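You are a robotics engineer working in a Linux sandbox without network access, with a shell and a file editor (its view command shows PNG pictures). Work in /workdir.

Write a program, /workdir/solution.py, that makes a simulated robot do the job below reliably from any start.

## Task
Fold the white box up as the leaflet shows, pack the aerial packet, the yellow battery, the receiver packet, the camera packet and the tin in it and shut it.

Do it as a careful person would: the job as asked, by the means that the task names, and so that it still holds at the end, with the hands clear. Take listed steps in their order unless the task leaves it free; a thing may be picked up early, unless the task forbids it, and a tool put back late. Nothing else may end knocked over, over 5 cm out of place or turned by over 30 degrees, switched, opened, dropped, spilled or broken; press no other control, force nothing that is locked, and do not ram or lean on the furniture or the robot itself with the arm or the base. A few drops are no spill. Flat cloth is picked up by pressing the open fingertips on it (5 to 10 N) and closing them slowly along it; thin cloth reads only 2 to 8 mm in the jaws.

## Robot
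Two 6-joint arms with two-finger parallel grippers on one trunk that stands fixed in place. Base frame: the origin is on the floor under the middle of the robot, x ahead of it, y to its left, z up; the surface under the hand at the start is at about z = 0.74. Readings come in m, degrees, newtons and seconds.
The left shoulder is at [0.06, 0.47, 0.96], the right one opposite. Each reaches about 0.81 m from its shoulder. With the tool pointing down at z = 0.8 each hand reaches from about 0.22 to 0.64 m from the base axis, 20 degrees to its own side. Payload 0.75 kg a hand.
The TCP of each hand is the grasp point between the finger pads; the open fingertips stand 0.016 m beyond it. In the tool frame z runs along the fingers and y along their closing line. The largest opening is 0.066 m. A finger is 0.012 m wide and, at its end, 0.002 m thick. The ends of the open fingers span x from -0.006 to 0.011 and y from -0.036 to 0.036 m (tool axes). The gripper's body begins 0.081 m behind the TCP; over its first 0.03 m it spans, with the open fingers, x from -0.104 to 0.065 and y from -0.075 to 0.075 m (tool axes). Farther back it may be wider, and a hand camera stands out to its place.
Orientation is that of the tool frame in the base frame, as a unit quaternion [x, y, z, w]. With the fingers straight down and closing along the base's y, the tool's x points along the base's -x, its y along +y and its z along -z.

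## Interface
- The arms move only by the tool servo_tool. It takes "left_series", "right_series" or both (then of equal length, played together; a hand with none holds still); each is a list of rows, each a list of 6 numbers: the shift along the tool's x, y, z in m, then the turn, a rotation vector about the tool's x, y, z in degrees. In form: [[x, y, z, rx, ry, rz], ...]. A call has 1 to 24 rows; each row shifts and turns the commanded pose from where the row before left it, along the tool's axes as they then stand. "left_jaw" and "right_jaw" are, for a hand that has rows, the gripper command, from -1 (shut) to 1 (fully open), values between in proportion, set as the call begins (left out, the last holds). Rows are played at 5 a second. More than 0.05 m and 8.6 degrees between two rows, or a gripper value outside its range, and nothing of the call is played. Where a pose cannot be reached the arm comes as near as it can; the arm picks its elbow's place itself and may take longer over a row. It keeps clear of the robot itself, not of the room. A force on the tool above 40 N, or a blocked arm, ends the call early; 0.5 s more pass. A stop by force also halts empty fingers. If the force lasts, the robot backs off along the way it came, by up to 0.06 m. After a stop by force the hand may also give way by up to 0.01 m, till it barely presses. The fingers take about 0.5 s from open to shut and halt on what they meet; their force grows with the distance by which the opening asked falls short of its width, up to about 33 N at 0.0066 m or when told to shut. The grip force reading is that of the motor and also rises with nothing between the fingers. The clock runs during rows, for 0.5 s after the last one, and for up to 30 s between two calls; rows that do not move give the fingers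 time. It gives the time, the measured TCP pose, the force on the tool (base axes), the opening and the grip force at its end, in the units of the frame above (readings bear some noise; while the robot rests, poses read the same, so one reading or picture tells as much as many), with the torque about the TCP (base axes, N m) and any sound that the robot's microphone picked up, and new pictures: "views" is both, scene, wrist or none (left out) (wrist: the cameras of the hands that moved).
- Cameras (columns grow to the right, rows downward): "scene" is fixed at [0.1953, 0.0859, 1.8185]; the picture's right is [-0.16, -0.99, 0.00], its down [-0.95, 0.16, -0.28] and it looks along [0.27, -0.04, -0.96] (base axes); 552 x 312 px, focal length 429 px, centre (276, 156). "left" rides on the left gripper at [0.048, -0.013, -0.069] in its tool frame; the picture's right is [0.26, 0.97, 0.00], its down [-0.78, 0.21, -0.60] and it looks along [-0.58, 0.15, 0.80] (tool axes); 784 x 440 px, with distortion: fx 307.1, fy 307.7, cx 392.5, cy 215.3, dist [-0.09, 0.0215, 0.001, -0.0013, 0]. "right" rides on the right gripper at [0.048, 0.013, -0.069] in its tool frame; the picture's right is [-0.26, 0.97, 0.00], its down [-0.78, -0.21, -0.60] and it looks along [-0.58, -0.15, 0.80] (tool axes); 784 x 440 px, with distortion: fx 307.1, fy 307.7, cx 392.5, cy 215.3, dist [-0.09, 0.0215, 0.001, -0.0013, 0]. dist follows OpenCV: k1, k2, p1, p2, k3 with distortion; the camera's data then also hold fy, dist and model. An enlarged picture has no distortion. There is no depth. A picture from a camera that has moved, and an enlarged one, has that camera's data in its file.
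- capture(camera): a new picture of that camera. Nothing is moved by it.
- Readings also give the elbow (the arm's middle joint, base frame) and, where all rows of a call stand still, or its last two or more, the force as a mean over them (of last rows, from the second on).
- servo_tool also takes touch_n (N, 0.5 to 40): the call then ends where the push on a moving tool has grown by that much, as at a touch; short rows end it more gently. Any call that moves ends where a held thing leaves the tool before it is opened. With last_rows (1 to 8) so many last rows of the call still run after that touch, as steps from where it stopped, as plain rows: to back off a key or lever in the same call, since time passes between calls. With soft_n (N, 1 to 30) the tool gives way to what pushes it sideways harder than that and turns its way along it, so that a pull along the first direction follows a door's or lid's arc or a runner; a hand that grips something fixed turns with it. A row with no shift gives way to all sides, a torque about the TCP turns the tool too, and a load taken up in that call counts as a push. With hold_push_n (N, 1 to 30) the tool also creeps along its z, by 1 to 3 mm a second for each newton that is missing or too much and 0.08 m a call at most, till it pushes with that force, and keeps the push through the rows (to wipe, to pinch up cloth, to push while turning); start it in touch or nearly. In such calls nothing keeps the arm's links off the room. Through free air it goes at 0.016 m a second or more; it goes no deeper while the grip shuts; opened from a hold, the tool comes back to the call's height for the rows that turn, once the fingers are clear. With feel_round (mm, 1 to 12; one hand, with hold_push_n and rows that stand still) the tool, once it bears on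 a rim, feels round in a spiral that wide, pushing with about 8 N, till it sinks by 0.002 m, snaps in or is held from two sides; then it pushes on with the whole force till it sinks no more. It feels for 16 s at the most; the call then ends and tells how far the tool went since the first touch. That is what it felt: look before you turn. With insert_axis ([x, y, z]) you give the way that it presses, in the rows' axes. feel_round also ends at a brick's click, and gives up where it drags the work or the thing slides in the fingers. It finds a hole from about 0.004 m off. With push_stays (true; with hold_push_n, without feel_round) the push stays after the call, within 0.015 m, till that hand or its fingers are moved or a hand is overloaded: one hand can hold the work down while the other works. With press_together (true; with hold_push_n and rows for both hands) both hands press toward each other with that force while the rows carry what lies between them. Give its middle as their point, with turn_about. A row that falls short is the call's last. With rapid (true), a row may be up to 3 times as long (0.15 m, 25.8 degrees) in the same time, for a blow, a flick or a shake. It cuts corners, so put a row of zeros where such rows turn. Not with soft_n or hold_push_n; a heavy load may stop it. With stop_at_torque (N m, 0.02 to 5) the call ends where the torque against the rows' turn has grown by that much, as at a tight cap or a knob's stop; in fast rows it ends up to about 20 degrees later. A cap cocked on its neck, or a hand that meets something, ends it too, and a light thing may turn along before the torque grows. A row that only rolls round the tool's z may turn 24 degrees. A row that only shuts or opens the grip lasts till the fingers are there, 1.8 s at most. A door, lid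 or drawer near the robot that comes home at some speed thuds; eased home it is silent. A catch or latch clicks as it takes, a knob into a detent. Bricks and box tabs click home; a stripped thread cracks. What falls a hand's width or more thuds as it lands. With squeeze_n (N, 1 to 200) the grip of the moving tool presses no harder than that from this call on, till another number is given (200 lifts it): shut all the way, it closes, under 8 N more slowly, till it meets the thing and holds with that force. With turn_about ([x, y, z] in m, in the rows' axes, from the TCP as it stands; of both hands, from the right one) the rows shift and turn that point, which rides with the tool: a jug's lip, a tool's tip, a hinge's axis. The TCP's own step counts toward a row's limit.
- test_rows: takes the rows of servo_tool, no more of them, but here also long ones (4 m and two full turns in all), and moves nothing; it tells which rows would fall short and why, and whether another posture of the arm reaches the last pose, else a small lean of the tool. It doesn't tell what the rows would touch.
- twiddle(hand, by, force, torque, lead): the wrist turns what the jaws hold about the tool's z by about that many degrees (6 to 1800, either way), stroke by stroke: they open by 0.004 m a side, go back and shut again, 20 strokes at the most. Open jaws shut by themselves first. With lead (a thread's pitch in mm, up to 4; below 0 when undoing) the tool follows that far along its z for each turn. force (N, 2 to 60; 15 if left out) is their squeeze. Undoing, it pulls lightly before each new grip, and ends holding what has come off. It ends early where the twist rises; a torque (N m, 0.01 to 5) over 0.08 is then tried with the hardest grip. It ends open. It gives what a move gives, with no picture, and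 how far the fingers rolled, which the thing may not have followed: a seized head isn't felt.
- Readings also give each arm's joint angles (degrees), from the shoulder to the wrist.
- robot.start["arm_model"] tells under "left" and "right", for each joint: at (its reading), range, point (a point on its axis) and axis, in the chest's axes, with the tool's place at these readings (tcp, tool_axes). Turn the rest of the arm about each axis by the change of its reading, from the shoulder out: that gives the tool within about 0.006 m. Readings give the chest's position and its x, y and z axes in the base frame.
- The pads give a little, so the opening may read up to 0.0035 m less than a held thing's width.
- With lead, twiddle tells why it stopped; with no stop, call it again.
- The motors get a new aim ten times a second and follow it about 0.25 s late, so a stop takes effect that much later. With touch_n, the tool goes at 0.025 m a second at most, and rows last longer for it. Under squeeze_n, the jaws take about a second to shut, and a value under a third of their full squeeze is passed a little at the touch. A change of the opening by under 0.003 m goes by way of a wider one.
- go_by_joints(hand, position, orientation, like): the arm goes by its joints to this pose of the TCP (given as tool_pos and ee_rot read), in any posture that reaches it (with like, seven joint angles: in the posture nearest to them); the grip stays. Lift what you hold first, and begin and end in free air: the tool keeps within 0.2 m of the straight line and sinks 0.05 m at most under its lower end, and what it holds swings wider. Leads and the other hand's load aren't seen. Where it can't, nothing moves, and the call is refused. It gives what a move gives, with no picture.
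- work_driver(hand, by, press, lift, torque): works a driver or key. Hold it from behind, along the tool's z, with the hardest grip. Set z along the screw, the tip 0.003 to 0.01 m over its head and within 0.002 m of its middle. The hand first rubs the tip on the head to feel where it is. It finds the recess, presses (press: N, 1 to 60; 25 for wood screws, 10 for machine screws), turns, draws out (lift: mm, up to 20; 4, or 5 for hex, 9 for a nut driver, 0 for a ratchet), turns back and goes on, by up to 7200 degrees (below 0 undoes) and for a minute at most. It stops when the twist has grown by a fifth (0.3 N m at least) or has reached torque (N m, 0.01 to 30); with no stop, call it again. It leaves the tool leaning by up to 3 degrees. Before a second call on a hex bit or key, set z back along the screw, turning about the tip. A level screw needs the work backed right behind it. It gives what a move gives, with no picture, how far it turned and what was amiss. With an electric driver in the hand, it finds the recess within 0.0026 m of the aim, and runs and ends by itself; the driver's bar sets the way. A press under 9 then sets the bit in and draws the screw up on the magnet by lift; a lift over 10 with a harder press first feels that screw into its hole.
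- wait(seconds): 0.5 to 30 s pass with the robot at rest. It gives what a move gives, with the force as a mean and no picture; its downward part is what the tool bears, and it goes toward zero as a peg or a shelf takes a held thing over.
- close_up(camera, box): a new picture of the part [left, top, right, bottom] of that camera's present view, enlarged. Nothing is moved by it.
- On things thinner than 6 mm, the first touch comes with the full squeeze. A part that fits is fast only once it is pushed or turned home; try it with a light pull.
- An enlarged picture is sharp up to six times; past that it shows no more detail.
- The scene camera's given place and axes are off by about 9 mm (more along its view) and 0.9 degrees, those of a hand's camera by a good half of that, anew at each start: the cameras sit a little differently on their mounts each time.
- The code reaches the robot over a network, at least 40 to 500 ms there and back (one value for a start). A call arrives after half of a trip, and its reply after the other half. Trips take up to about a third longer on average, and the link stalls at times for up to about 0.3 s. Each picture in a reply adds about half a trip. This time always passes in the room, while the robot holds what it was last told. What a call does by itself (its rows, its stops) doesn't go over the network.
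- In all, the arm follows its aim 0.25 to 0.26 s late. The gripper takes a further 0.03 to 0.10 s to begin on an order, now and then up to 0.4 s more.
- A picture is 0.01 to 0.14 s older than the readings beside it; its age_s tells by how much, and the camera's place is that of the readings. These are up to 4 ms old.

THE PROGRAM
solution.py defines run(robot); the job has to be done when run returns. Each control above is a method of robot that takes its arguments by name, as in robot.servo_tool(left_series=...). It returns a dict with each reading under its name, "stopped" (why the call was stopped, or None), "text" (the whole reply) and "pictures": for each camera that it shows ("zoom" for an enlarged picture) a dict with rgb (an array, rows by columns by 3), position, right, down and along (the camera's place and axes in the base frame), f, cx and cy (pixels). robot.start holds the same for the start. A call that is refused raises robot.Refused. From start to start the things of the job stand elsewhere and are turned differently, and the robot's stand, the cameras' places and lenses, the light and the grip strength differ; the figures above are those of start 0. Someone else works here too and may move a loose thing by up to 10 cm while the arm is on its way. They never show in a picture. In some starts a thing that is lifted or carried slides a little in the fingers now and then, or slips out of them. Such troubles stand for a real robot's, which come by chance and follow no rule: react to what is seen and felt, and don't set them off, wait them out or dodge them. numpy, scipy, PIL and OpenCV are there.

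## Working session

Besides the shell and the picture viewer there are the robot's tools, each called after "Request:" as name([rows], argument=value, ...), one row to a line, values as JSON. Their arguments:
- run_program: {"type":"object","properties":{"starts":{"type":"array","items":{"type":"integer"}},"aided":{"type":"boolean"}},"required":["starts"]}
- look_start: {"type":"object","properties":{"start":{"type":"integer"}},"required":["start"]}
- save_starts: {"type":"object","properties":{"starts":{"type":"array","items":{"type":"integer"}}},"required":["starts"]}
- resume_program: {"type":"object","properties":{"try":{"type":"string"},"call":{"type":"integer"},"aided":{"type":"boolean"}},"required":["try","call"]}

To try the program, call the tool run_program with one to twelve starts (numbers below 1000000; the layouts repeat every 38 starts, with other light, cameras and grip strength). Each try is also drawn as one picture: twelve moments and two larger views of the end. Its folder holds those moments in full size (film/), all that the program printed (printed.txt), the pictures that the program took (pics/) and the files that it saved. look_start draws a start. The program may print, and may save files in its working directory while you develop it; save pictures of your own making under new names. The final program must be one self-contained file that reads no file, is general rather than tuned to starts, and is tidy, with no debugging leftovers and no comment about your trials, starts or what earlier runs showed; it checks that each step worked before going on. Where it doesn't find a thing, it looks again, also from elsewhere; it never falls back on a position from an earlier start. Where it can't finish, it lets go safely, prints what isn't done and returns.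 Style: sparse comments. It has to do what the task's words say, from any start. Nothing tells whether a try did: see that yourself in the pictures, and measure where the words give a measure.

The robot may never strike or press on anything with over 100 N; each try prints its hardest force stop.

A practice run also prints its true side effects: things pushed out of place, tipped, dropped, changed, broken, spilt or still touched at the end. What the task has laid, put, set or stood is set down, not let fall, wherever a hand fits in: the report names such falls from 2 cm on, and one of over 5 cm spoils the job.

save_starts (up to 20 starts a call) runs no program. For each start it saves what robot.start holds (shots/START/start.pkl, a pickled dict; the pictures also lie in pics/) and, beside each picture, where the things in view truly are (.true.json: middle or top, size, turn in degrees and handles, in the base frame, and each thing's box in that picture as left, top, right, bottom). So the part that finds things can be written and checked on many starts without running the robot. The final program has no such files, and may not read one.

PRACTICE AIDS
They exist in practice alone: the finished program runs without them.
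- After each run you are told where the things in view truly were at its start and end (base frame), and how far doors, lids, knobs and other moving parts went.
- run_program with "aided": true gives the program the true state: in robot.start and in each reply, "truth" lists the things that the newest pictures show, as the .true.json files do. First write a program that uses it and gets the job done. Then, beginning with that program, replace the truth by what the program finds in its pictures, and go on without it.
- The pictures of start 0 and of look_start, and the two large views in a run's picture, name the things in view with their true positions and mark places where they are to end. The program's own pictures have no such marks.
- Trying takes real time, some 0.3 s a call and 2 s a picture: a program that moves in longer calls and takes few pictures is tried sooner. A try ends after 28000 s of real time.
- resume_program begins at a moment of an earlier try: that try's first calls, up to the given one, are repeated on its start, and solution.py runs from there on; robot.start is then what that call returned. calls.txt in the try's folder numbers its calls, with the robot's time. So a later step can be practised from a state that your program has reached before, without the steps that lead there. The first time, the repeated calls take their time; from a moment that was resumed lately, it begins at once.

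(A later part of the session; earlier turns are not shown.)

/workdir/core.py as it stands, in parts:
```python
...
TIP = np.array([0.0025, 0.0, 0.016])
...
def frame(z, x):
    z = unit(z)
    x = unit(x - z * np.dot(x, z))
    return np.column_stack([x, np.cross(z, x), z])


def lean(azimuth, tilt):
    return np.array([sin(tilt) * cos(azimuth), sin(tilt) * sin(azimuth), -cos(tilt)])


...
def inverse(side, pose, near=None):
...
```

```bash
cd /workdir && ls && cat core.py
```

```text
__pycache__
a1.py
a2.py
a3.py
a4.py
a5.py
box.py
core.py
dev.py
e1.py
e10.py
e11.py
e12.py
e13.py
e14.py
e15.py
e2.py
e3.py
e4.py
e5.py
e6.py
e7.py
e8.py
e9.py
flat.py
kin.py
lay.py
mk.sh
mock.py
mont.py
ortho.py
pics
pr.sh
runs
shots
solution.py
start0
v
import math
import numpy as np
import cv2
from scipy.spatial.transform import Rotation

TABLE = 0.74
SIGN = {'left': -1.0, 'right': 1.0}
SHOULDER = {'left': np.array([0.06, 0.47, 0.96]), 'right': np.array([0.06, -0.47, 0.96])}
LIMITS = np.array([[-175, 175], [-104, 70], [2, 178], [-175, 175], [-105, 126], [-175, 175]], float)
UPPER, FORE, WRIST = np.array([0.0595, 0.0, 0.3]), 0.3, 0.1997
TIP = np.array([0.0025, 0.0, 0.016])


class Trouble(Exception):
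    pass


# ---------------------------------------------------------------- geometry

def sin(a):
    return math.sin(math.radians(a))


def cos(a):
    return math.cos(math.radians(a))


def ry(a):
    return np.array([[cos(a), 0, sin(a)], [0, 1, 0], [-sin(a), 0, cos(a)]])


def rz(a):
    return np.array([[cos(a), -sin(a), 0], [sin(a), cos(a), 0], [0, 0, 1]])


def rexp(v):
    return cv2.Rodrigues(np.asarray(v, float))[0]


def rlog(R):
    return Rotation.from_matrix(R).as_rotvec()


def unit(v):
    v = np.asarray(v, float)
    return v / np.linalg.norm(v)


def wrap(a):
    return (a + 180) % 360 - 180


def frame(z, x):
    z = unit(z)
    x = unit(x - z * np.dot(x, z))
    return np.column_stack([x, np.cross(z, x), z])


def lean(azimuth, tilt):
    return np.array([sin(tilt) * cos(azimuth), sin(tilt) * sin(azimuth), -cos(tilt)])


def links(side, q):
    s = SIGN[side]
    R = rz(s * q[0]) @ ry(q[1])
    elbow = SHOULDER[side] + R @ UPPER
    R = R @ ry(q[2])
    wrist = elbow + FORE * R[:, 2]
    R = R @ rz(s * q[3]) @ ry(q[4]) @ rz(s * q[5])
    return elbow, wrist, wrist + WRIST * R[:, 2], R


def forward(side, q):
    return links(side, q)[2:]


def inverse(side, pose, near=None):
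    p, R = pose
    s = SIGN[side]
    w = p - WRIST * R[:, 2] - SHOULDER[side]
    a, off = math.hypot(UPPER[0], UPPER[2]), math.atan2(UPPER[0], UPPER[2])
    d = np.linalg.norm(w)
    if d > a + FORE - 0.002 or d < 0.1:
        return None
    q0 = math.degrees(math.atan2(w[1], w[0]))
    q1 = math.degrees(math.atan2(math.hypot(w[0], w[1]), w[2]) - math.acos((d * d + a * a - FORE ** 2) / (2 * a * d)) - off)
    q2 = math.degrees(math.acos((d * d - a * a - FORE ** 2) / (2 * a * FORE)) + off)
    M = (rz(q0) @ ry(q1 + q2)).T @ R
    q3 = math.degrees(math.atan2(M[1, 2], M[0, 2]))
    q4 = math.degrees(math.acos(min(1.0, max(-1.0, M[2, 2]))))
    q5 = math.degrees(math.atan2(M[2, 1], -M[2, 0]))
    q = np.array([s * q0, q1, q2, s * q3, q4, s * q5])
    if near is None:
        return q
    both = [q, q * [1, 1, 1, 1, -1, 1] + [0, 0, 0, 180, 0, 180]]
    both = [near + wrap(c - near) for c in both]
    return min(both, key=lambda c: abs(c - near)[3:].sum())


def jacobian(side, q):
    p, R = forward(side, q)
    J = np.zeros((6, 6))
    for i, e in enumerate(np.eye(6)):
        p1, R1 = forward(side, q + 0.01 * e)
        J[:, i] = np.r_[p1 - p, rlog(R1 @ R.T)] / math.radians(0.01)
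    return J


def blend(a, b, t):
    return a[0] + t * (b[0] - a[0]), a[1] @ rexp(t * rlog(a[1].T @ b[1]))


def gap(a, b):
    return np.linalg.norm(a[0] - b[0]), math.degrees(np.linalg.norm(rlog(a[1].T @ b[1])))


def hull(side, pose, width):
    """Balls (x, y, z, radius) that cover a hand and its forearm."""
    balls = [(0, y, -0.098, 0.03) for y in (-0.046, 0, 0.046)]
    balls += [(-0.076, 0, -0.105, 0.033), (-0.04, 0, -0.11, 0.026), (0.05, 0.013 * SIGN[side], -0.075, 0.018),
              (0, 0, -0.14, 0.042), (0, 0, -0.2, 0.05)]
    for s in (-1, 1):
        balls += [(0.002, s * (width / 2 + y), z, r) for y, z, r in
                  ((0.001, 0.011, 0.006), (0.002, -0.002, 0.008), (0.004, -0.02, 0.011), (0.007, -0.045, 0.016), (0.009, -0.07, 0.021))]
    balls = np.array(balls)
    balls[:, :3] = balls[:, :3] @ pose[1].T + pose[0]
    q = inverse(side, pose)
    if q is None:
        return balls
    elbow, wrist = links(side, q)[:2]
    return np.vstack([balls] + [np.r_[wrist + t * (elbow - wrist), 0.045] for t in (0.2, 0.4, 0.6)])


def clearance(a, b):
    return (np.linalg.norm(a[:, None, :3] - b[None, :, :3], axis=2) - a[:, None, 3] - b[None, :, 3]).min()


# ---------------------------------------------------------------- arms

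class Arm:
    """One arm: its readings, its commanded pose and a model of the play in its joints."""

    STIFFNESS = np.array([140.0, 265.0, 230.0, 40.0, 54.0, 20.0])

    def __init__(self, side, reading):
        self.side = side
        self.read(reading)
        self.command = self.goal = self.pose
        self.heading = np.zeros(6)
        self.jaw = 1.0

    def read(self, r):
        s = self.side
        self.pose = np.array(r[s + '_tool_pos']), Rotation.from_quat(r[s + '_ee_rot']).as_matrix()
        self.q = np.delete(np.array(r[s + '_joint angles'], float), 2)
        self.force = np.array(r[s + '_ft_force'])
        self.width = r[s + '_width']

    def lag(self, q, heading):
        """Where the joints come to rest relative to their command."""
        elbow, wrist, tcp, _ = links(self.side, q)
        out = rz(SIGN[self.side] * q[0])[:, 0]
        r1, r2, r3 = (elbow - SHOULDER[self.side]) @ out, (wrist - elbow) @ out, (tcp - wrist) @ out
        load1, load2 = 2.07 * r1 + 1.26 * r2 + 0.44 * r3, 1.26 * r2 + 0.44 * r3
        rising = np.array([-0.13, 0.6 * load1 - 0.3, -0.2, 0, -0.2, 0])
        falling = np.array([0.2, 3.2 * load1 - 0.3, 0.15 + 1.5 * load2, 0, 0.2, 0])
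        lag = np.where(heading > 0, rising, np.where(heading < 0, falling, (rising + falling) / 2))
        if abs(q[4]) < 10:
            lag[4] = 0
        return lag

    def anchor(self):
        """After a move through free air the readings tell where the command stands."""
        q = inverse(self.side, self.pose, self.q)
        q = self.q if q is None else q
        self.command = forward(self.side, q - self.lag(q, self.heading))

    def commands(self, poses):
        """For each wanted pose: a command that takes up the play (or None), and the command that gets there."""
        out, q = [], self.q.copy()
        last = inverse(self.side, self.goal, q)
        last = q if last is None else last
        for pose in poses:
            want = inverse(self.side, pose, last)
            if want is None:
                raise Trouble('a pose is out of reach')
            moves = abs(want - q) > 0.08
            heading = np.where(moves, np.sign(want - q), self.heading)
            turned = (heading != self.heading)[1:3].any()
            self.heading = heading
            first = forward(self.side, last - self.lag(last, heading)) if turned else None
            out.append((first, forward(self.side, want - self.lag(want, heading))))
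            q, last = np.where(moves, want, q), want
        return out

    def give(self, force):
        """The offset of the wanted pose that makes the tool exert this force."""
        J = jacobian(self.side, self.q)
        return J @ ((J[:3].T @ force) / self.STIFFNESS)


class Rig:
    """Both arms behind one move call."""

    def __init__(self, robot):
        self.robot = robot
        self.arms = {s: Arm(s, robot.start) for s in SIGN}
        self.reply = robot.start
        self.heard = []

    def take(self, reply):
        self.reply = reply
        for arm in self.arms.values():
            arm.read(reply)
        self.heard += [line for line in reply['text'].split('\n') if 'click' in line]
        return reply

    def jump(self, arm, pose, like=None):
        extra = {} if like is None else {'like': [float(v) for v in np.insert(like, 2, 0)]}
        self.take(self.robot.go_by_joints(hand=arm.side, position=[float(v) for v in pose[0]],
                                          orientation=[float(v) for v in Rotation.from_matrix(pose[1]).as_quat()], **extra))
        arm.command = arm.goal = pose
        arm.heading = np.zeros(6)

    def move(self, paths, step=0.035, turn=7.0, jaws=None, rest=0, free=True, **options):
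        """Leads each arm through its list of poses. Returns why it was stopped, or None."""
        paths = {a: p if isinstance(p, list) else [p] for a, p in paths.items()}
        fine = {a: [] for a in paths}
        at = {a: a.goal for a in paths}
        for k in range(max(len(p) for p in paths.values())):
            to = {a: p[min(k, len(p) - 1)] for a, p in paths.items()}
            n = max(1, *(math.ceil(max(np.divide(gap(at[a], to[a]), (step, turn))) - 1e-6) for a in paths))
            for a in paths:
                fine[a] += [blend(at[a], to[a], (i + 1) / n) for i in range(n)]
            at = to
        planned = {a: a.commands(fine[a]) for a in paths}
        series = {a: [a.command] for a in paths}
        for k in range(len(next(iter(fine.values())))):
            if any(planned[a][k][0] is not None for a in paths):
                self.extend(series, {a: planned[a][k][0] or series[a][-1] for a in paths})
            self.extend(series, {a: planned[a][k][1] for a in paths})
        rows = {a: [[float(v) for v in np.r_[u[1].T @ (w[0] - u[0]), np.degrees(rlog(u[1].T @ w[1]))]]
                    for u, w in zip(s, s[1:])] + [[0.0] * 6] * rest for a, s in series.items()}
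        for a, value in (jaws or {}).items():
            a.jaw = options[a.side + '_jaw'] = float(value)
        views = options.pop('views', 'none')
        total = len(next(iter(rows.values())))
        for i in range(0, total, 24):
            chunk = {a.side + '_series': r[i:i + 24] for a, r in rows.items()}
            reply = self.take(self.robot.servo_tool(**chunk, **options, views=views if i + 24 >= total else 'none'))
            short = 'out of reach' in reply['text']
            if reply['stopped'] or short:
                for a in self.arms.values() if reply['stopped'] else paths:
                    a.command = a.goal = a.pose
                return reply['stopped'] or [line for line in reply['text'].split('\n') if 'out of reach' in line][0]
        for a in paths:
            a.command, a.goal = series[a][-1], at[a]
            if free:
                a.anchor()
        return None

    @staticmethod
    def extend(series, to):
        n = max(1, *(math.ceil(max(np.divide(gap(s[-1], to[a]), (0.049, 8.4)))) for a, s in series.items()))
        for a, s in series.items():
            last = s[-1]
            s += [blend(last, to[a], (i + 1) / n) for i in range(n)]
```

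```bash
cd /workdir && cat box.py dev.py e15.py && cat mock.py && cat mk.sh pr.sh
```

```text
from core import *

# ---------------------------------------------------------------- the box
# Its frame: origin under the middle of the floor, y toward the lid, z up; millimetres.

CARD = 3.0
X, Y, Z = np.eye(3)


def both(half):
    return half + [(-x, y) for x, y in half[::-1]]


def blank():
    """Each panel: its parent, a point of its crease, its outward direction and its outline in the flat."""
    panels = {
        'floor': (None, None, None, both([(101.5, -81.7), (101.5, 81.6)])),
        'front': ('floor', (0, -81.7), -Y, both([(103.1, -81.7), (103.1, -129.6)])),
        'rim': ('front', (0, -129.6), -Y, both([(99, -129.6), (98.6, -136.5)])),
        'inner': ('rim', (0, -136.5), -Y, both([(98.6, -136.5), (96, -182.7), (73.4, -182.7), (71.5, -185.6),
                                                (40.5, -185.6), (38.7, -182.7)])),
        'back': ('floor', (0, 81.6), Y, both([(101.9, 81.6), (101.9, 129.6)])),
        'lid': ('back', (0, 129.6), Y, both([(97.9, 129.6), (97.9, 282.6)])),
        'flap': ('lid', (0, 282.6), Y, both([(92.7, 282.6), (80.8, 322.8)]))}
    for s, name in ((-1, 'near'), (1, 'far')):
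        for part, parent, crease, out, outline in (
                ('side', 'floor', (101.5, 0), s * X, [(101.5, -78.3), (149.7, -78.3), (149.7, 78.3), (101.5, 78.3)]),
                ('front ear', name + ' side', (0, -78.3), -Y,
                 [(105.1, -78.3), (105.1, -138.4), (138, -138.4), (147.8, -118.5), (147.8, -78.3)]),
                ('back ear', name + ' side', (0, 78.3), Y,
                 [(105.1, 78.3), (105.1, 133.7), (138, 133.7), (147.8, 113.6), (147.8, 78.3)]),
                ('wing', 'lid', (97.1, 0), s * X, [(97.1, 136.6), (105.6, 138), (113.1, 142.6), (120.8, 151.2),
                                                  (129.1, 164.1), (137.4, 180.1), (137.4, 260.8), (97.1, 276.6)])):
            panels[name + ' ' + part] = (parent, (s * crease[0], crease[1]), out, [(s * x, y) for x, y in outline])
    return panels


PANELS = blank()


def spin(axis, angle):
    return rexp(unit(axis) * math.radians(angle))


def panel_frame(name, angles):
    """Turn and shift that take a panel from the flat blank to its folded place."""
    parent, crease, out, _ = PANELS[name]
    if parent is None:
        return np.eye(3), np.zeros(3)
    R, p = panel_frame(parent, angles)
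    Q = spin(np.cross(out, Z), angles[name])
    pivot = np.array([*crease, CARD / 2])
    return R @ Q, p + R @ (pivot - Q @ pivot)
import pickle,os
np.set_printoptions(precision=1,suppress=True,linewidth=170)
def tipof(a): return a.pose[0]+a.pose[1]@TIP
def at(p,R,y=0.0): return (np.array(p,float)-R@(TIP+[0,y,0]),R)
class TB:
    """true box frame"""
    def __init__(s,g): s.g=g; s.update()
    def update(s):
        T={t['name']:t for t in s.g.reply['truth']}; b=T['white box']
        s.c=np.array([b['centre'][0],b['centre'][1],TABLE]); s.R=rz(b['yaw'])
    def p(s,*v): return s.c+s.R@np.array(v,float).ravel()/1000
    def inv(s,p): return s.R.T@(p-s.c)*1000
    def rot(s,az,tilt,x): return frame(s.R@lean(az,tilt),s.R@np.array(x,float))
    def pose(s,p,R,y=0.0): return at(s.p(p),R,y)
def show(g,tag,*arms,b=None):
    T=g.reply.get('truth',[]); bx=[t for t in T if t['name']=='white box']
    o=f"{tag} t={g.reply['t']:.0f}"
    for a in arms:
        o+=f" {a.side[0]}:{b.inv(tipof(a)) if b else tipof(a)*1000} e{(a.pose[0]-a.goal[0])*1000} F{np.round(a.force).astype(int)}"
    if bx: o+=f" box{[round(v*1000) for v in bx[0]['centre']]} {bx[0]['yaw']:.0f} {bx[0]['tilt']}"
    o+=' '+' '.join(f"{t['name'][10:].replace('left','N').replace('right','F').replace(' ','_')}={t['now']:.0f}" for t in T if 'now' in t and abs(t['now'])>0.7)
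    ex=[l for l in g.reply['text'].split('\n') if not l.startswith(('left_','right_','t:','chest','left joints','right joints','truth','stops so far'))]
    print(o,*[e[:330] for e in ex])

def hold(g,a,force,rows=8):
    ax=a.pose[1].T@np.array([0,0,-1.0])
    r=g.take(g.robot.servo_tool(**{a.side+'_series':[[0.0]*6]*rows},hold_push_n=force,push_stays=True,insert_axis=[float(v) for v in ax]))
    a.command=a.goal=a.pose
    return r
def ang(g,name):
    v=[t['now'] for t in g.reply['truth'] if t['name']=='white box '+name]
    return v[0] if v else None
def forced(a,pose,F):
    d=a.give(np.array(F,float)); return (pose[0]+d[:3],rexp(d[3:])@pose[1])
def padpose(p,R,n,w=0.066):
    """pose that puts the lowest corner of the pad facing n at p"""
    y=-np.sign(R[:,1]@n)*w/2
    x=0.0025+0.004*np.clip(-R[2,0]*10,-1,1)
    return (np.array(p,float)-R@np.array([x,y,0.016]),R)
def padof(a,n,w=0.066):
    return a.pose[0]-padpose([0,0,0],a.pose[1],n,w)[0]
def angs(g): return ' '.join(f"{t['name'][10:].replace('left','N').replace('right','F').replace(' ','_')}={t['now']:.0f}" for t in g.reply['truth'] if 'now' in t and abs(t['now'])>0.4)
def boxs(g):
    b=[t for t in g.reply['truth'] if t['name']=='white box']
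    return f"{[round(v*1000) for v in b[0]['centre']]} {b[0]['yaw']:.0f} {b[0]['tilt']}" if b else ''
def I(v): return '['+' '.join(f'{x:.0f}' for x in v)+']'
TN={'front':'front wall','rim':'wall top','inner':'inner wall','back':'back wall','lid':'lid','flap':'lid flap'}
for _a,_b in (('near','left'),('far','right')):
    for _c,_d in (('side','side'),('front ear','front ear'),('back ear','back ear'),('wing','lid wing')): TN[_a+' '+_c]=_b+' '+_d
def tpose(b,p,R,w=None,n=None):
    """box-frame tip (or pad facing n, opening w mm) -> world pose"""
    R=b.R@R
    if n is None: return (b.p(p)-R@TIP,R)
    return padpose(b.p(p),R,b.R@n,w/1000)
def jawv(w): return w/33-1
def park(g,*arms):
    for a in arms:
        up=(a.goal[0]+[0,0,max(0,0.90-a.goal[0][2])],a.goal[1])
        g.move({a:up})
    for a in arms:
        s=SIGN[a.side]; g.jump(a,(np.array([0.36,-s*0.27,0.95]),frame([0,0,-1],np.array([-1.0,0,0]))))
def press(g,b,a,p,R,F=20):
    R=b.R@R
    g.move({a:[at(b.p(p[0],p[1],70),R),at(b.p(p[0],p[1],16),R)]},jaws={a:-1})
    g.move({a:forced(a,at(b.p(p[0],p[1],5),R),-4*Z)},step=0.004,free=False)
    a.held=a.pose
    g.move({a:forced(a,a.held,-F*Z)},step=0.005,free=False)
def unpress(g,b,a,h=70):
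    g.move({a:[a.held,(a.held[0]+[0,0,h/1000],a.held[1])]},step=0.02)
def flip(g,b,a,crease,out,rho,RR,final,name,N=12,dwell=10,half=6,inner=12):
    crease=np.array([*crease,0.0]); out=np.array(out,float)
    def tip(): t=b.inv(tipof(a))-crease; return np.array([t@out,t[2]])
    def pose(u,z): return tpose(b,crease+u*out+z*Z,RR)
    def fp(u,z,fu,fz): return forced(a,pose(u,z),b.R@(fu*out+fz*Z))
    def s(tag,st=None): print(tag,I(tip()),'F',I(b.R.T@a.force),boxs(g),angs(g),(st or '')[:70])
    u=rho+half+7
    g.move({a:[pose(u,60),pose(u,20)]},jaws={a:-1}); g.move({a:pose(u,11)},step=0.005)
    g.move({a:fp(u,3,0,-2)},step=0.004,free=False); z0=tip()[1]
    for i in range(7):
        up=tip()[0]; g.move({a:fp(up-2,z0,-min(3*i+3,N),0)},step=0.004,free=False)
        if i>2 and up-tip()[0]<0.8: break
    u0=tip()[0]; s(f'{name} contact z0={z0:.1f}')
    def P(th):
        r=rho-inner*np.clip((th-45)/35,0,1); n=N*np.clip((75-th)/40,0,1); t=1+th/40
        return fp(u0-rho+r*cos(th),z0+r*sin(th)+np.clip((th-90)/15,0,3),-n*cos(th)-t*sin(th),-n*sin(th)+t*cos(th))
    last=0
    for th in (15,45,90,final):
        s(f'th{th}',g.move({a:[P(t) for t in np.linspace(last,th,7)[1:]]},step=0.004 if th<50 else 0.008,free=False)); last=th
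    if dwell: g.take(g.robot.wait(seconds=dwell)); s('held')
    r=rho-inner
    g.move({a:[pose(u0-rho+r*cos(t)+6*sin(t),z0+r*sin(t)+3-6*cos(t)) for t in np.linspace(final,max(final-70,70),5)]+[pose(u0-rho+20,90)]},step=0.015); s('free')
def sides(g,b):
    L,R=g.arms['left'],g.arms['right']
    RL=frame(lean(-70,38),Y)
    g.jump(L,tpose(b,[0,70,130],RL)); press(g,b,L,[0,20],RL)
    for sg in (-1,1):
        b.update(); RR=frame(lean(90-sg*-5 if sg>0 else 98,45),sg*X)
        g.jump(R,tpose(b,[sg*150,-50,110],RR))
        flip(g,b,R,(sg*101.5,-20),sg*X,48.2,RR,142,'side')
def ear(g,b,a,sg,e):
    b.update(); W=66; n=sg*X
    RR=frame(lean(-90*e,22),e*Y)
    def tip(): return b.inv(padof(a,b.R@n,a.width))
    def s(tag,st=None): print(tag,I(tip()),'F',I(b.R.T@a.force),'w',round(a.width*1000),boxs(g),angs(g),(st or '')[:70])
    def P(x,y,z=20,W=66): return tpose(b,[sg*x,e*y,z],RR,W,n)
    g.jump(a,P(112,112,120)) 
    g.move({a:[P(128,112,70),P(128,112)]},jaws={a:1},step=0.02); s('start')
    s('swept',g.move({a:[P(95,112),P(72,100),P(60,78),P(60,50)]},step=0.01,free=False))
    for w in (45,28,14):
        s('pinch',g.move({a:P(100-w/2+(w-14)*-0.13,50,20,w)},jaws={a:jawv(w)},step=0.004,rest=2,free=False))
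    g.take(g.robot.wait(seconds=8))
    g.move({a:P(82,50,20,36)},jaws={a:jawv(36)},rest=2,free=False)
    g.move({a:P(82,65,90,36)},step=0.02); s('free')
def run(robot):
    g=Rig(robot); b=TB(g); L,R=g.arms['left'],g.arms['right']
    sides(g,b)
    for sg in (1,-1): ear(g,b,R,sg,-1)
    park(g,R); unpress(g,b,L); park(g,L)
"""dry run of solution.py on a purely kinematic stand-in: python3 mock.py START [-v]"""
import sys,pickle,json,runpy,io,contextlib
from core import *
SEEN=set()
class Refused(Exception): pass
class Mock:
    Refused=Refused
    def __init__(s,n):
        s.start=pickle.load(open(f'shots/{n}/start.pkl','rb')); s.T=json.load(open(f'shots/{n}/pics/000_scene.true.json'))['things']; s.start['truth']=s.T
        s.a={h:Arm(h,s.start) for h in SIGN}; s.t=0; s.n=0; s.pics=0
    def rep(s,stopped=None):
        r=dict(s.start); s.n+=1; r['t']=s.t; r['stopped']=stopped; r['text']='t:'
        for h,a in s.a.items():
            r[h+'_tool_pos']=list(a.pose[0]); r[h+'_ee_rot']=list(Rotation.from_matrix(a.pose[1]).as_quat()); r[h+'_joint angles']=list(np.insert(a.q,2,0)); r[h+'_width']=a.width
        return r
    def chk(s,h):
        a=s.a[h]; q=inverse(h,a.pose,a.q); w=[]
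        if q is None: w.append('unreachable')
        else:
            if (q<LIMITS[:,0]+2).any() or (q>LIMITS[:,1]-2).any(): w.append(f'limit {q.round()}')
            if abs(q-a.q).max()>35 and s.servo: w.append(f'singular {q.round()}')
            if q[2]<36: w.append(f'stretched {q[2]:.0f}')
            a.q=q
        B={k:hull(k,x.pose,x.width) for k,x in s.a.items()}; c=clearance(B['left'],B['right'])
        if c<0.008: w.append(f'hands {c*1000:.0f}')
        b=B[h][:8]
        if (b[:,2]-b[:,3]).min()<TABLE+0.003: w.append('table')
        bb=B[h]; d=np.hypot(np.maximum(bb[:,0]-0.175,0),np.maximum(bb[:,2]-0.835,0))-bb[:,3]
        if d.min()<0.006: w.append(f'platform {d.min()*1000:.0f}')
        key=(s.n,h,tuple(x.split()[0] for x in w))
        if w and key not in SEEN: sys.stderr.write(f'  call {s.n} {h} {w}\n')
        SEEN.add(key)
    def servo_tool(s,**k):
        s.servo=True; n=0
        for i in range(24):
            for h,a in s.a.items():
                rows=k.get(h+'_series') or []
                if h+'_jaw' in k: a.width=0.033*(k[h+'_jaw']+1)
                if i<len(rows):
                    n=i+1; r=np.array(rows[i]); assert np.linalg.norm(r[:3])<=0.05 and np.linalg.norm(r[3:])<=8.6
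                    a.pose=(a.pose[0]+a.pose[1]@r[:3],a.pose[1]@rexp(np.radians(r[3:]))); s.chk(h)
                    if 'touch_n' in k and (a.pose[0]+a.pose[1]@TIP)[2]<TABLE+0.002: s.t+=1+.2*n; return s.rep('touch')
        s.t+=.8+.2*n; s.pics+=k.get('views','none')!='none'
        return s.rep()
    def go_by_joints(s,hand,position,orientation,like=None):
        s.servo=False; a=s.a[hand]; a.pose=(np.array(position),Rotation.from_quat(orientation).as_matrix()); a.q=inverse(hand,a.pose) if inverse(hand,a.pose) is not None else a.q; s.chk(hand); s.t+=2; return s.rep()
    def wait(s,seconds): s.t+=seconds; return s.rep()
    def capture(s,camera): s.pics+=1; return s.rep()
    def close_up(s,camera,box): s.pics+=1; r=s.rep(); r['pictures']=dict(r['pictures'],zoom=r['pictures'][camera]); return r
m=Mock(int(sys.argv[1])); f=runpy.run_path('solution.py')['run']
with contextlib.redirect_stdout(sys.stdout if '-v' in sys.argv else io.StringIO()): f(m)
print('mock ok: calls',m.n,'time',round(m.t),'pictures',m.pics)
#!/bin/bash
# joins the given files into solution.py
cat "$@" | grep -v -E '^from (kin|dev|model|vis|core|box) import' > /workdir/solution.py; python3 -m py_compile /workdir/solution.py
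#!/bin/bash
# head of the newest printout (the tool reply shows the tail)
f=$(ls -d runs/* | tail -1)/printed.txt
head -c -1900 $f | cut -c1-${1:-170}
```

```bash
cd /workdir && cat flat.py && cat e14.py && cat shots/9/pics/000_scene.true.json | head -c 5000 && ls start0/pics runs/022_start0
```

```text
from kin import *
HALF=[(80.8,322.8),(92.5,283.7),(97.9,283.7),(97.9,276.3),(137.4,260.8),(137.4,180.1),(129.1,164.1),(120.8,151.2),(113.1,142.6),(105.6,138),(98,136.6),(98,130.5),(101.9,130.5),(101.9,79),(105.1,79),(105.1,133.7),(138,133.7),(147.8,113.6),(147.8,79),(149.7,79),(149.7,-79),(147.8,-79),(147.8,-118.5),(138,-138.4),(105.1,-138.4),(105.1,-79),(103.1,-79),(103.1,-130.5),(99,-130.5),(96,-182.7),(73.4,-182.7),(71.5,-185.6),(40.5,-185.6),(38.7,-182.7)]
OUT=np.array(HALF+[(-x,y) for x,y in HALF[::-1]])/1000
def samples(step=0.006):
    P=[];N=[]
    for a,b in zip(OUT,np.roll(OUT,-1,0)):
        L=np.linalg.norm(b-a)
        if L<0.008 or (abs(a[0]-b[0])<1e-4 and 0.1<abs(a[0])<0.106): continue
        t=(b-a)/L; n=max(1,int((L-0.004)/step))
        for k in range(n):
            P.append(a+t*(0.002+(L-0.004)*(k+.5)/n)); N.append([-t[1],t[0]])
    return np.array(P),np.array(N)
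def cam(c):
    return np.array(c['position'],float),np.array([c['right'],c['down'],c['along']],float).T
def pix(c,d):
    z=np.maximum(d[...,2],1e-3); x=d[...,0]/z; y=d[...,1]/z
    if 'dist' in c:
        k1,k2,p1,p2,k3=c['dist']; r=np.minimum(x*x+y*y,4); g=1+k1*r+k2*r*r
        x,y=x*g+2*p1*x*y+p2*(r+2*x*x),y*g+p1*(r+2*y*y)+2*p2*x*y
    return np.stack([c['cx']-.5+c['f']*x,c['cy']-.5+c.get('fy',c['f'])*y],-1)
def fitflat(c,bp,yaw,z=0.7425,draw=None):
    P2,N2=samples(); Rb=rz(yaw)
    P=np.c_[P2,0*P2[:,0]]@Rb.T+[bp[0],bp[1],z]; N=np.c_[N2,0*P2[:,0]]@Rb.T
    p0,R0=cam(c); R0=Rotation.from_matrix(R0).as_matrix()
    im=cv2.GaussianBlur(c['rgb'].astype(np.float32),(0,0),0.7)+3
    h,w=im.shape[:2]
    def pr(x,Q): return pix(c,(Q-p0-x[:3])@(rexp(x[3:])@R0))
    x=np.zeros(6)
    for rng in (45,45,30,20,12,8,5,4,4):
        uv=pr(x,P); T=np.cross([0,0,1],N); t=pr(x,P+T*1e-3)-uv; t/=np.linalg.norm(t,axis=1)[:,None]
        n=np.c_[t[:,1],-t[:,0]]; n*=np.sign(((pr(x,P+N*1e-3)-uv)*n).sum(1))[:,None]
        s=np.arange(-rng-3,rng+4); q=(uv[:,None]+s[None,:,None]*n[:,None]).astype(np.float32)
        v=cv2.remap(im,q[...,0],q[...,1],cv2.INTER_LINEAR,borderValue=(1,1,1))
        ch=np.log(v[...,0]/v[...,2]); B=v[...,2]
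        sc=(ch[:,6:]-ch[:,:-6]); ok=(sc>0.3)&(v[:,6:,0]>45)&(B[:,:-6]>45)&(B[:,:-6]>1.3*B[:,6:])
        gr=(B[:,2:-4]-B[:,4:-2])/(B[:,:-6]+B[:,6:])
        S=np.where(ok,gr,0)*np.exp(-.5*(s[3:-3]/rng)**2); k=S.argmax(1); i=np.arange(len(k))
        good=(S[i,k]>0.1)&(k>0)&(k<S.shape[1]-1)&(((P-p0)@R0[:,2])>0.02)
        k=np.clip(k,1,S.shape[1]-2); a,b,cc=gr[i,k-1],gr[i,k],gr[i,k+1]
        d=s[3:-3][k]+np.clip(.5*(a-cc)/np.minimum(a-2*b+cc,-1e-6),-1,1)
        tgt=uv+d[:,None]*n
        for it in range(4):
            u=pr(x,P); r=((u-tgt)*n).sum(1)
            J=np.stack([((pr(x+1e-5*e,P)-u)*n).sum(1)/1e-5 for e in np.eye(6)],1)
            sg=max(0.6,rng/5); W=good/(1+(r/sg)**2)/sg**2
            Pr=np.diag([1/.02**2]*3+[1/.08**2]*3)*3
            x=x-np.linalg.solve(J.T@(J*W[:,None])+Pr,J.T@(W*r)+Pr@x)
    if draw is not None:
        o=c['rgb'][...,::-1].copy()
        for u,g in zip(pr(x,P),good):
            if abs(u).max()<2000: cv2.circle(o,(int(u[0]+.5),int(u[1]+.5)),1,(0,255,0) if g else (0,0,255),-1)
        draw.append(o)
    return p0+x[:3],rexp(x[3:])@R0,x,good.sum(),np.sqrt(np.median(r[good]**2)) if good.any() else 9
def run(robot):
    g=Rig(robot); b=TB(g); L,R=g.arms['left'],g.arms['right']
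    RL=frame(lean(-70,38),np.array([0,1.0,0]))
    g.jump(L,tpose(b,[0,50,130],RL)); press(g,b,L,[-20,-5],RL)
    PY=-30; sg=-1; n=-sg*X
    for tag,az,tilt,N,W in (('c75',75,45,6,30),('c90',90,45,6,30),('c105',105,45,6,30),('c90hi',90,45,11,30),('shut90',90,45,6,0),('pad',None,0,4,66)):
        b.update()
        if az: RR=frame(lean(az,tilt),-X); pn=Z; dx=6
        else: RR=frame(lean(72,32),-Y); RR=frame(RR[:,2],np.cross(n,RR[:,2])*np.sign(np.cross(n,RR[:,2])@RR[:,0])); pn=n; dx=0
        def tip(): return b.inv(padof(R,b.R@pn,max(W,1)/1000))
        def go(x,z,F): return g.move({R:forced(R,tpose(b,[x,PY,z],RR,max(W,1),pn),b.R@np.array(F,float))},step=0.004,free=False)
        x=-157-dx
        g.jump(R,tpose(b,[x,PY-20,70],RR,max(W,1),pn))
        g.move({R:tpose(b,[x,PY,20],RR,max(W,1),pn)},jaws={R:jawv(W)}); g.move({R:tpose(b,[x,PY,9],RR,max(W,1),pn)},step=0.005)
        go(x,1,[0,0,-2]); z0=tip()[2]; o=f'{tag} z0 {z0:.1f} '
        for i in range(6):
            xp=tip()[0]; go(xp+2,z0,[min(2*i+3,N),0,0])
            if i>1 and tip()[0]-xp<0.7: break
        x0=tip()[0]; o+=f'x0 {x0:.1f} z {tip()[2]:.1f} F{I(b.R.T@R.force)} |'
        for dz in (4,8,12,16):
            go(x0,z0+dz,[N,0,0]); t=tip(); a=ang(g,'left side'); o+=f' {t[0]-x0:.0f},{t[2]-z0:.1f}:{a:.1f} {I(b.R.T@R.force)}'
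            if a>8 or t[2]-z0>7: break
        g.move({R:[tpose(b,[x0-10,PY,z0+10],RR,max(W,1),pn),tpose(b,[x0-10,PY,z0+40],RR,max(W,1),pn)]},step=0.01)
        print(o,'|',ang(g,'left side'),boxs(g))
{"time_s": 0.0, "things": [{"name": "white box", "centre": [0.406, -0.065, 0.741], "size": [0.203, 0.163, 0.003], "yaw": -5.0, "tilt": 0, "foot_top_z": [0.74, 0.743], "box": [277, 110, 335, 172]}, {"name": "aerial packet", "centre": [0.555, 0.364, 0.751], "size": [0.096, 0.024, 0.022], "yaw": 133.0, "tilt": 0, "foot_top_z": [0.74, 0.762], "box": [163, 117, 184, 144]}, {"name": "white box inside", "top": [0.407, -0.064, 0.743], "size": [0.176, 0.126], "yaw": -5.0}, {"name": "yellow battery", "centre": [0.314, -0.41, 0.75], "size": [0.067, 0.03, 0.021], "yaw": 108.0, "tilt": 0, "foot_top_z": [0.74, 0.761], "box": [400, 130, 420, 147]}, {"name": "receiver packet", "centre": [0.301, 0.372, 0.75], "size": [0.054, 0.038, 0.02], "yaw": -95.0, "tilt": 0, "foot_top_z": [0.74, 0.76], "box": [178, 194, 196, 209]}, {"name": "camera packet", "centre": [0.367, 0.508, 0.751], "size": [0.048, 0.036, 0.022], "yaw": -70.0, "tilt": 0, "foot_top_z": [0.74, 0.762]}, {"name": "tin", "centre": [0.48, -0.374, 0.751], "size": [0.043, 0.043, 0.022], "yaw": -159.0, "tilt": 0, "foot_top_z": [0.74, 0.762], "box": [380, 92, 391, 100]}, {"name": "white box lid flap", "centre": [0.432, 0.236, 0.741], "handles": [[0.433, 0.248, 0.741]], "moves": "turns", "axis": [1.0, -0.08, 0.0], "pivot": [0.43, 0.216, 0.741], "now": 0.0, "shut_open": [90.0, 0.0], "box": [210, 131, 228, 180]}, {"name": "white box lid", "centre": [0.424, 0.14, 0.741], "moves": "turns", "axis": [1.0, -0.08, 0.0], "pivot": [0.417, 0.064, 0.741], "now": 0.0, "shut_open": [90.0, 0.0], "box": [221, 121, 273, 182]}, {"name": "white box left lid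 wing", "centre": [0.309, 0.153, 0.741], "handles": [[0.296, 0.165, 0.741]], "moves": "turns", "axis": [0.08, 1.0, 0.0], "pivot": [0.327, 0.149, 0.741], "now": 0.0, "shut_open": [90.0, 0.0], "box": [231, 174, 272, 192]}, {"name": "white box right lid wing", "centre": [0.539, 0.134, 0.741], "handles": [[0.554, 0.143, 0.741]], "moves": "turns", "axis": [-0.08, -1.0, 0.0], "pivot": [0.52, 0.132, 0.741], "now": 0.0, "shut_open": [90.0, 0.0], "box": [225, 113, 262, 125]}, {"name": "white box left front ear", "centre": [0.272, -0.162, 0.741], "handles": [[0.28, -0.185, 0.741]], "moves": "turns", "axis": [-1.0, 0.08, 0.0], "pivot": [0.274, -0.133, 0.741], "now": -0.0, "shut_open": [90.0, 0.0], "box": [334, 162, 353, 177]}, {"name": "white box back wall", "centre": [0.415, 0.04, 0.741], "moves": "turns", "axis": [1.0, -0.08, 0.0], "pivot": [0.413, 0.016, 0.741], "now": -0.0, "shut_open": [90.0, 0.0], "box": [263, 117, 288, 175]}, {"name": "white box front wall", "centre": [0.397, -0.171, 0.741], "moves": "turns", "axis": [-1.0, 0.08, 0.0], "pivot": [0.4, -0.147, 0.741], "now": -0.0, "shut_open": [90.0, 0.0], "box": [322, 107, 349, 164]}, {"name": "white box wall top", "centre": [0.395, -0.198, 0.741], "moves": "turns", "axis": [-1.0, 0.08, 0.0], "pivot": [0.395, -0.194, 0.741], "now": -0.0, "shut_open": [90.0, 0.0], "box": [337, 112, 350, 161]}, {"name": "white box left side", "centre": [0.281, -0.055, 0.741], "moves": "turns", "axis": [0.08, 1.0, 0.0], "pivot": [0.305, -0.057, 0.741], "now": 0.0, "shut_open": [90.0, 0.0], "box": [288, 164, 337, 186]}]}runs/022_start0:
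calls.txt
film
film.png
pics
printed.txt
solution.py

start0/pics:
000_left.json
000_left.png
000_right.json
000_right.png
000_scene.json
000_scene.png
```

View /workdir/shots/9/pics/000_scene.png

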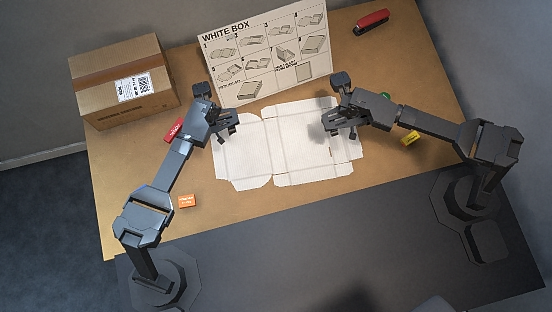

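```bash
cd /workdir && cat > /tmp/t1.py <<'E'
import sys; sys.path.insert(0,'/workdir')
from box import *
np.set_printoptions(precision=0,suppress=True,linewidth=170)
c=np.array([0.406,-0.05,0.74])
for sg in (-1,1):
  for az in (60,75,90,105,120):
    for xs in (1,-1):
      o=f'sg{sg} az{az} x{xs} '
      for u in (156,70):
        R=frame(lean(az,45),xs*X)
        p=c+np.array([sg*u,-20,3 if u>100 else 30])/1000-R@TIP
        q=inverse('right',(p,R)); o+=str(q)
      print(o)
E
python3 /tmp/t1.py
```

```text
sg-1 az60 x1 [  67.   32.  132. -169.   29.   64.][ 54.  30. 124. 166.  19.  76.]
sg-1 az60 x-1 [  67.   32.  132. -170.   29. -116.][  53.   30.  124.  164.   19. -102.]
sg-1 az75 x1 [ 60.  32. 132. 158.  30.  88.][ 47.  31. 121. 124.  23. 112.]
sg-1 az75 x-1 [ 59.  32. 131. 156.  29. -91.][ 47.  31. 121. 122.  23. -66.]
sg-1 az90 x1 [ 53.  33. 128. 125.  32. 112.][ 42.  33. 116.  94.  32. 137.]
sg-1 az90 x-1 [ 52.  33. 127. 124.  32. -67.][ 42.  33. 115.  93.  32. -42.]
sg-1 az105 x1 [ 48.  35. 122.  97.  37. 134.][ 39.  36. 108.  74.  42. 154.]
sg-1 az105 x-1 [ 47.  35. 121.  96.  37. -45.][ 39.  37. 107.  73.  43. -26.]
sg-1 az120 x1 [ 45.  38. 113.  76.  45. 153.][ 37.  41.  98.  60.  54. 167.]
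sg-1 az120 x-1 [ 45.  39. 112.  75.  45. -26.][ 37.  42.  96.  60.  54. -13.]
sg1 az60 x1 [ 32.  53.  78.  70.  20. 159.][ 39.  40. 100. 101.  15. 131.]
sg1 az60 x-1 [ 32.  53.  77.  68.  21. -20.][ 38.  40.  99.  98.  16. -47.]
sg1 az75 x1 [ 29.  57.  70.  62.  35. 167.][ 34.  42.  94.  79.  28. 151.]
sg1 az75 x-1 [ 28.  58.  68.  60.  36. -12.][ 34.  43.  93.  77.  29. -28.]
sg1 az90 x1 [ 26.  63.  56.  54.  52. 175.][ 31.  47.  85.  65.  42. 162.]
sg1 az90 x-1 [26. 65. 53. 53. 53. -4.][ 31.  47.  84.  64.  43. -17.]
sg1 az105 x1 [  25.   76.   29.   47.   72. -173.][ 29.  52.  73.  55.  57. 172.]
sg1 az105 x-1 [25. 80. 22. 46. 75. 10.][29. 53. 71. 55. 57. -7.]
sg1 az120 x1 None[  29.   60.   56.   48.   72. -178.]
sg1 az120 x-1 None[28. 61. 54. 48. 73.  3.]
```

```bash
cd /workdir && sed -i 's/lean(90-sg\*-5 if sg>0 else 98,45)/lean(78 if sg>0 else 104,45)/' e15.py && ./mk.sh core.py box.py dev.py e15.py && python3 mock.py 9
```

```text
mock ok: calls 61 time 161 pictures 0  call 3 left ['table']
  call 21 right ['limit [ 24.  38.  84.  56.  40. 173.]']
  call 22 right ['limit [ 24.  38.  83.  56.  40. 173.]']
  call 35 right ['platform 2']
  call 37 right ['platform -3']
  call 48 right ['platform 2']
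  call 49 right ['platform 1']
```

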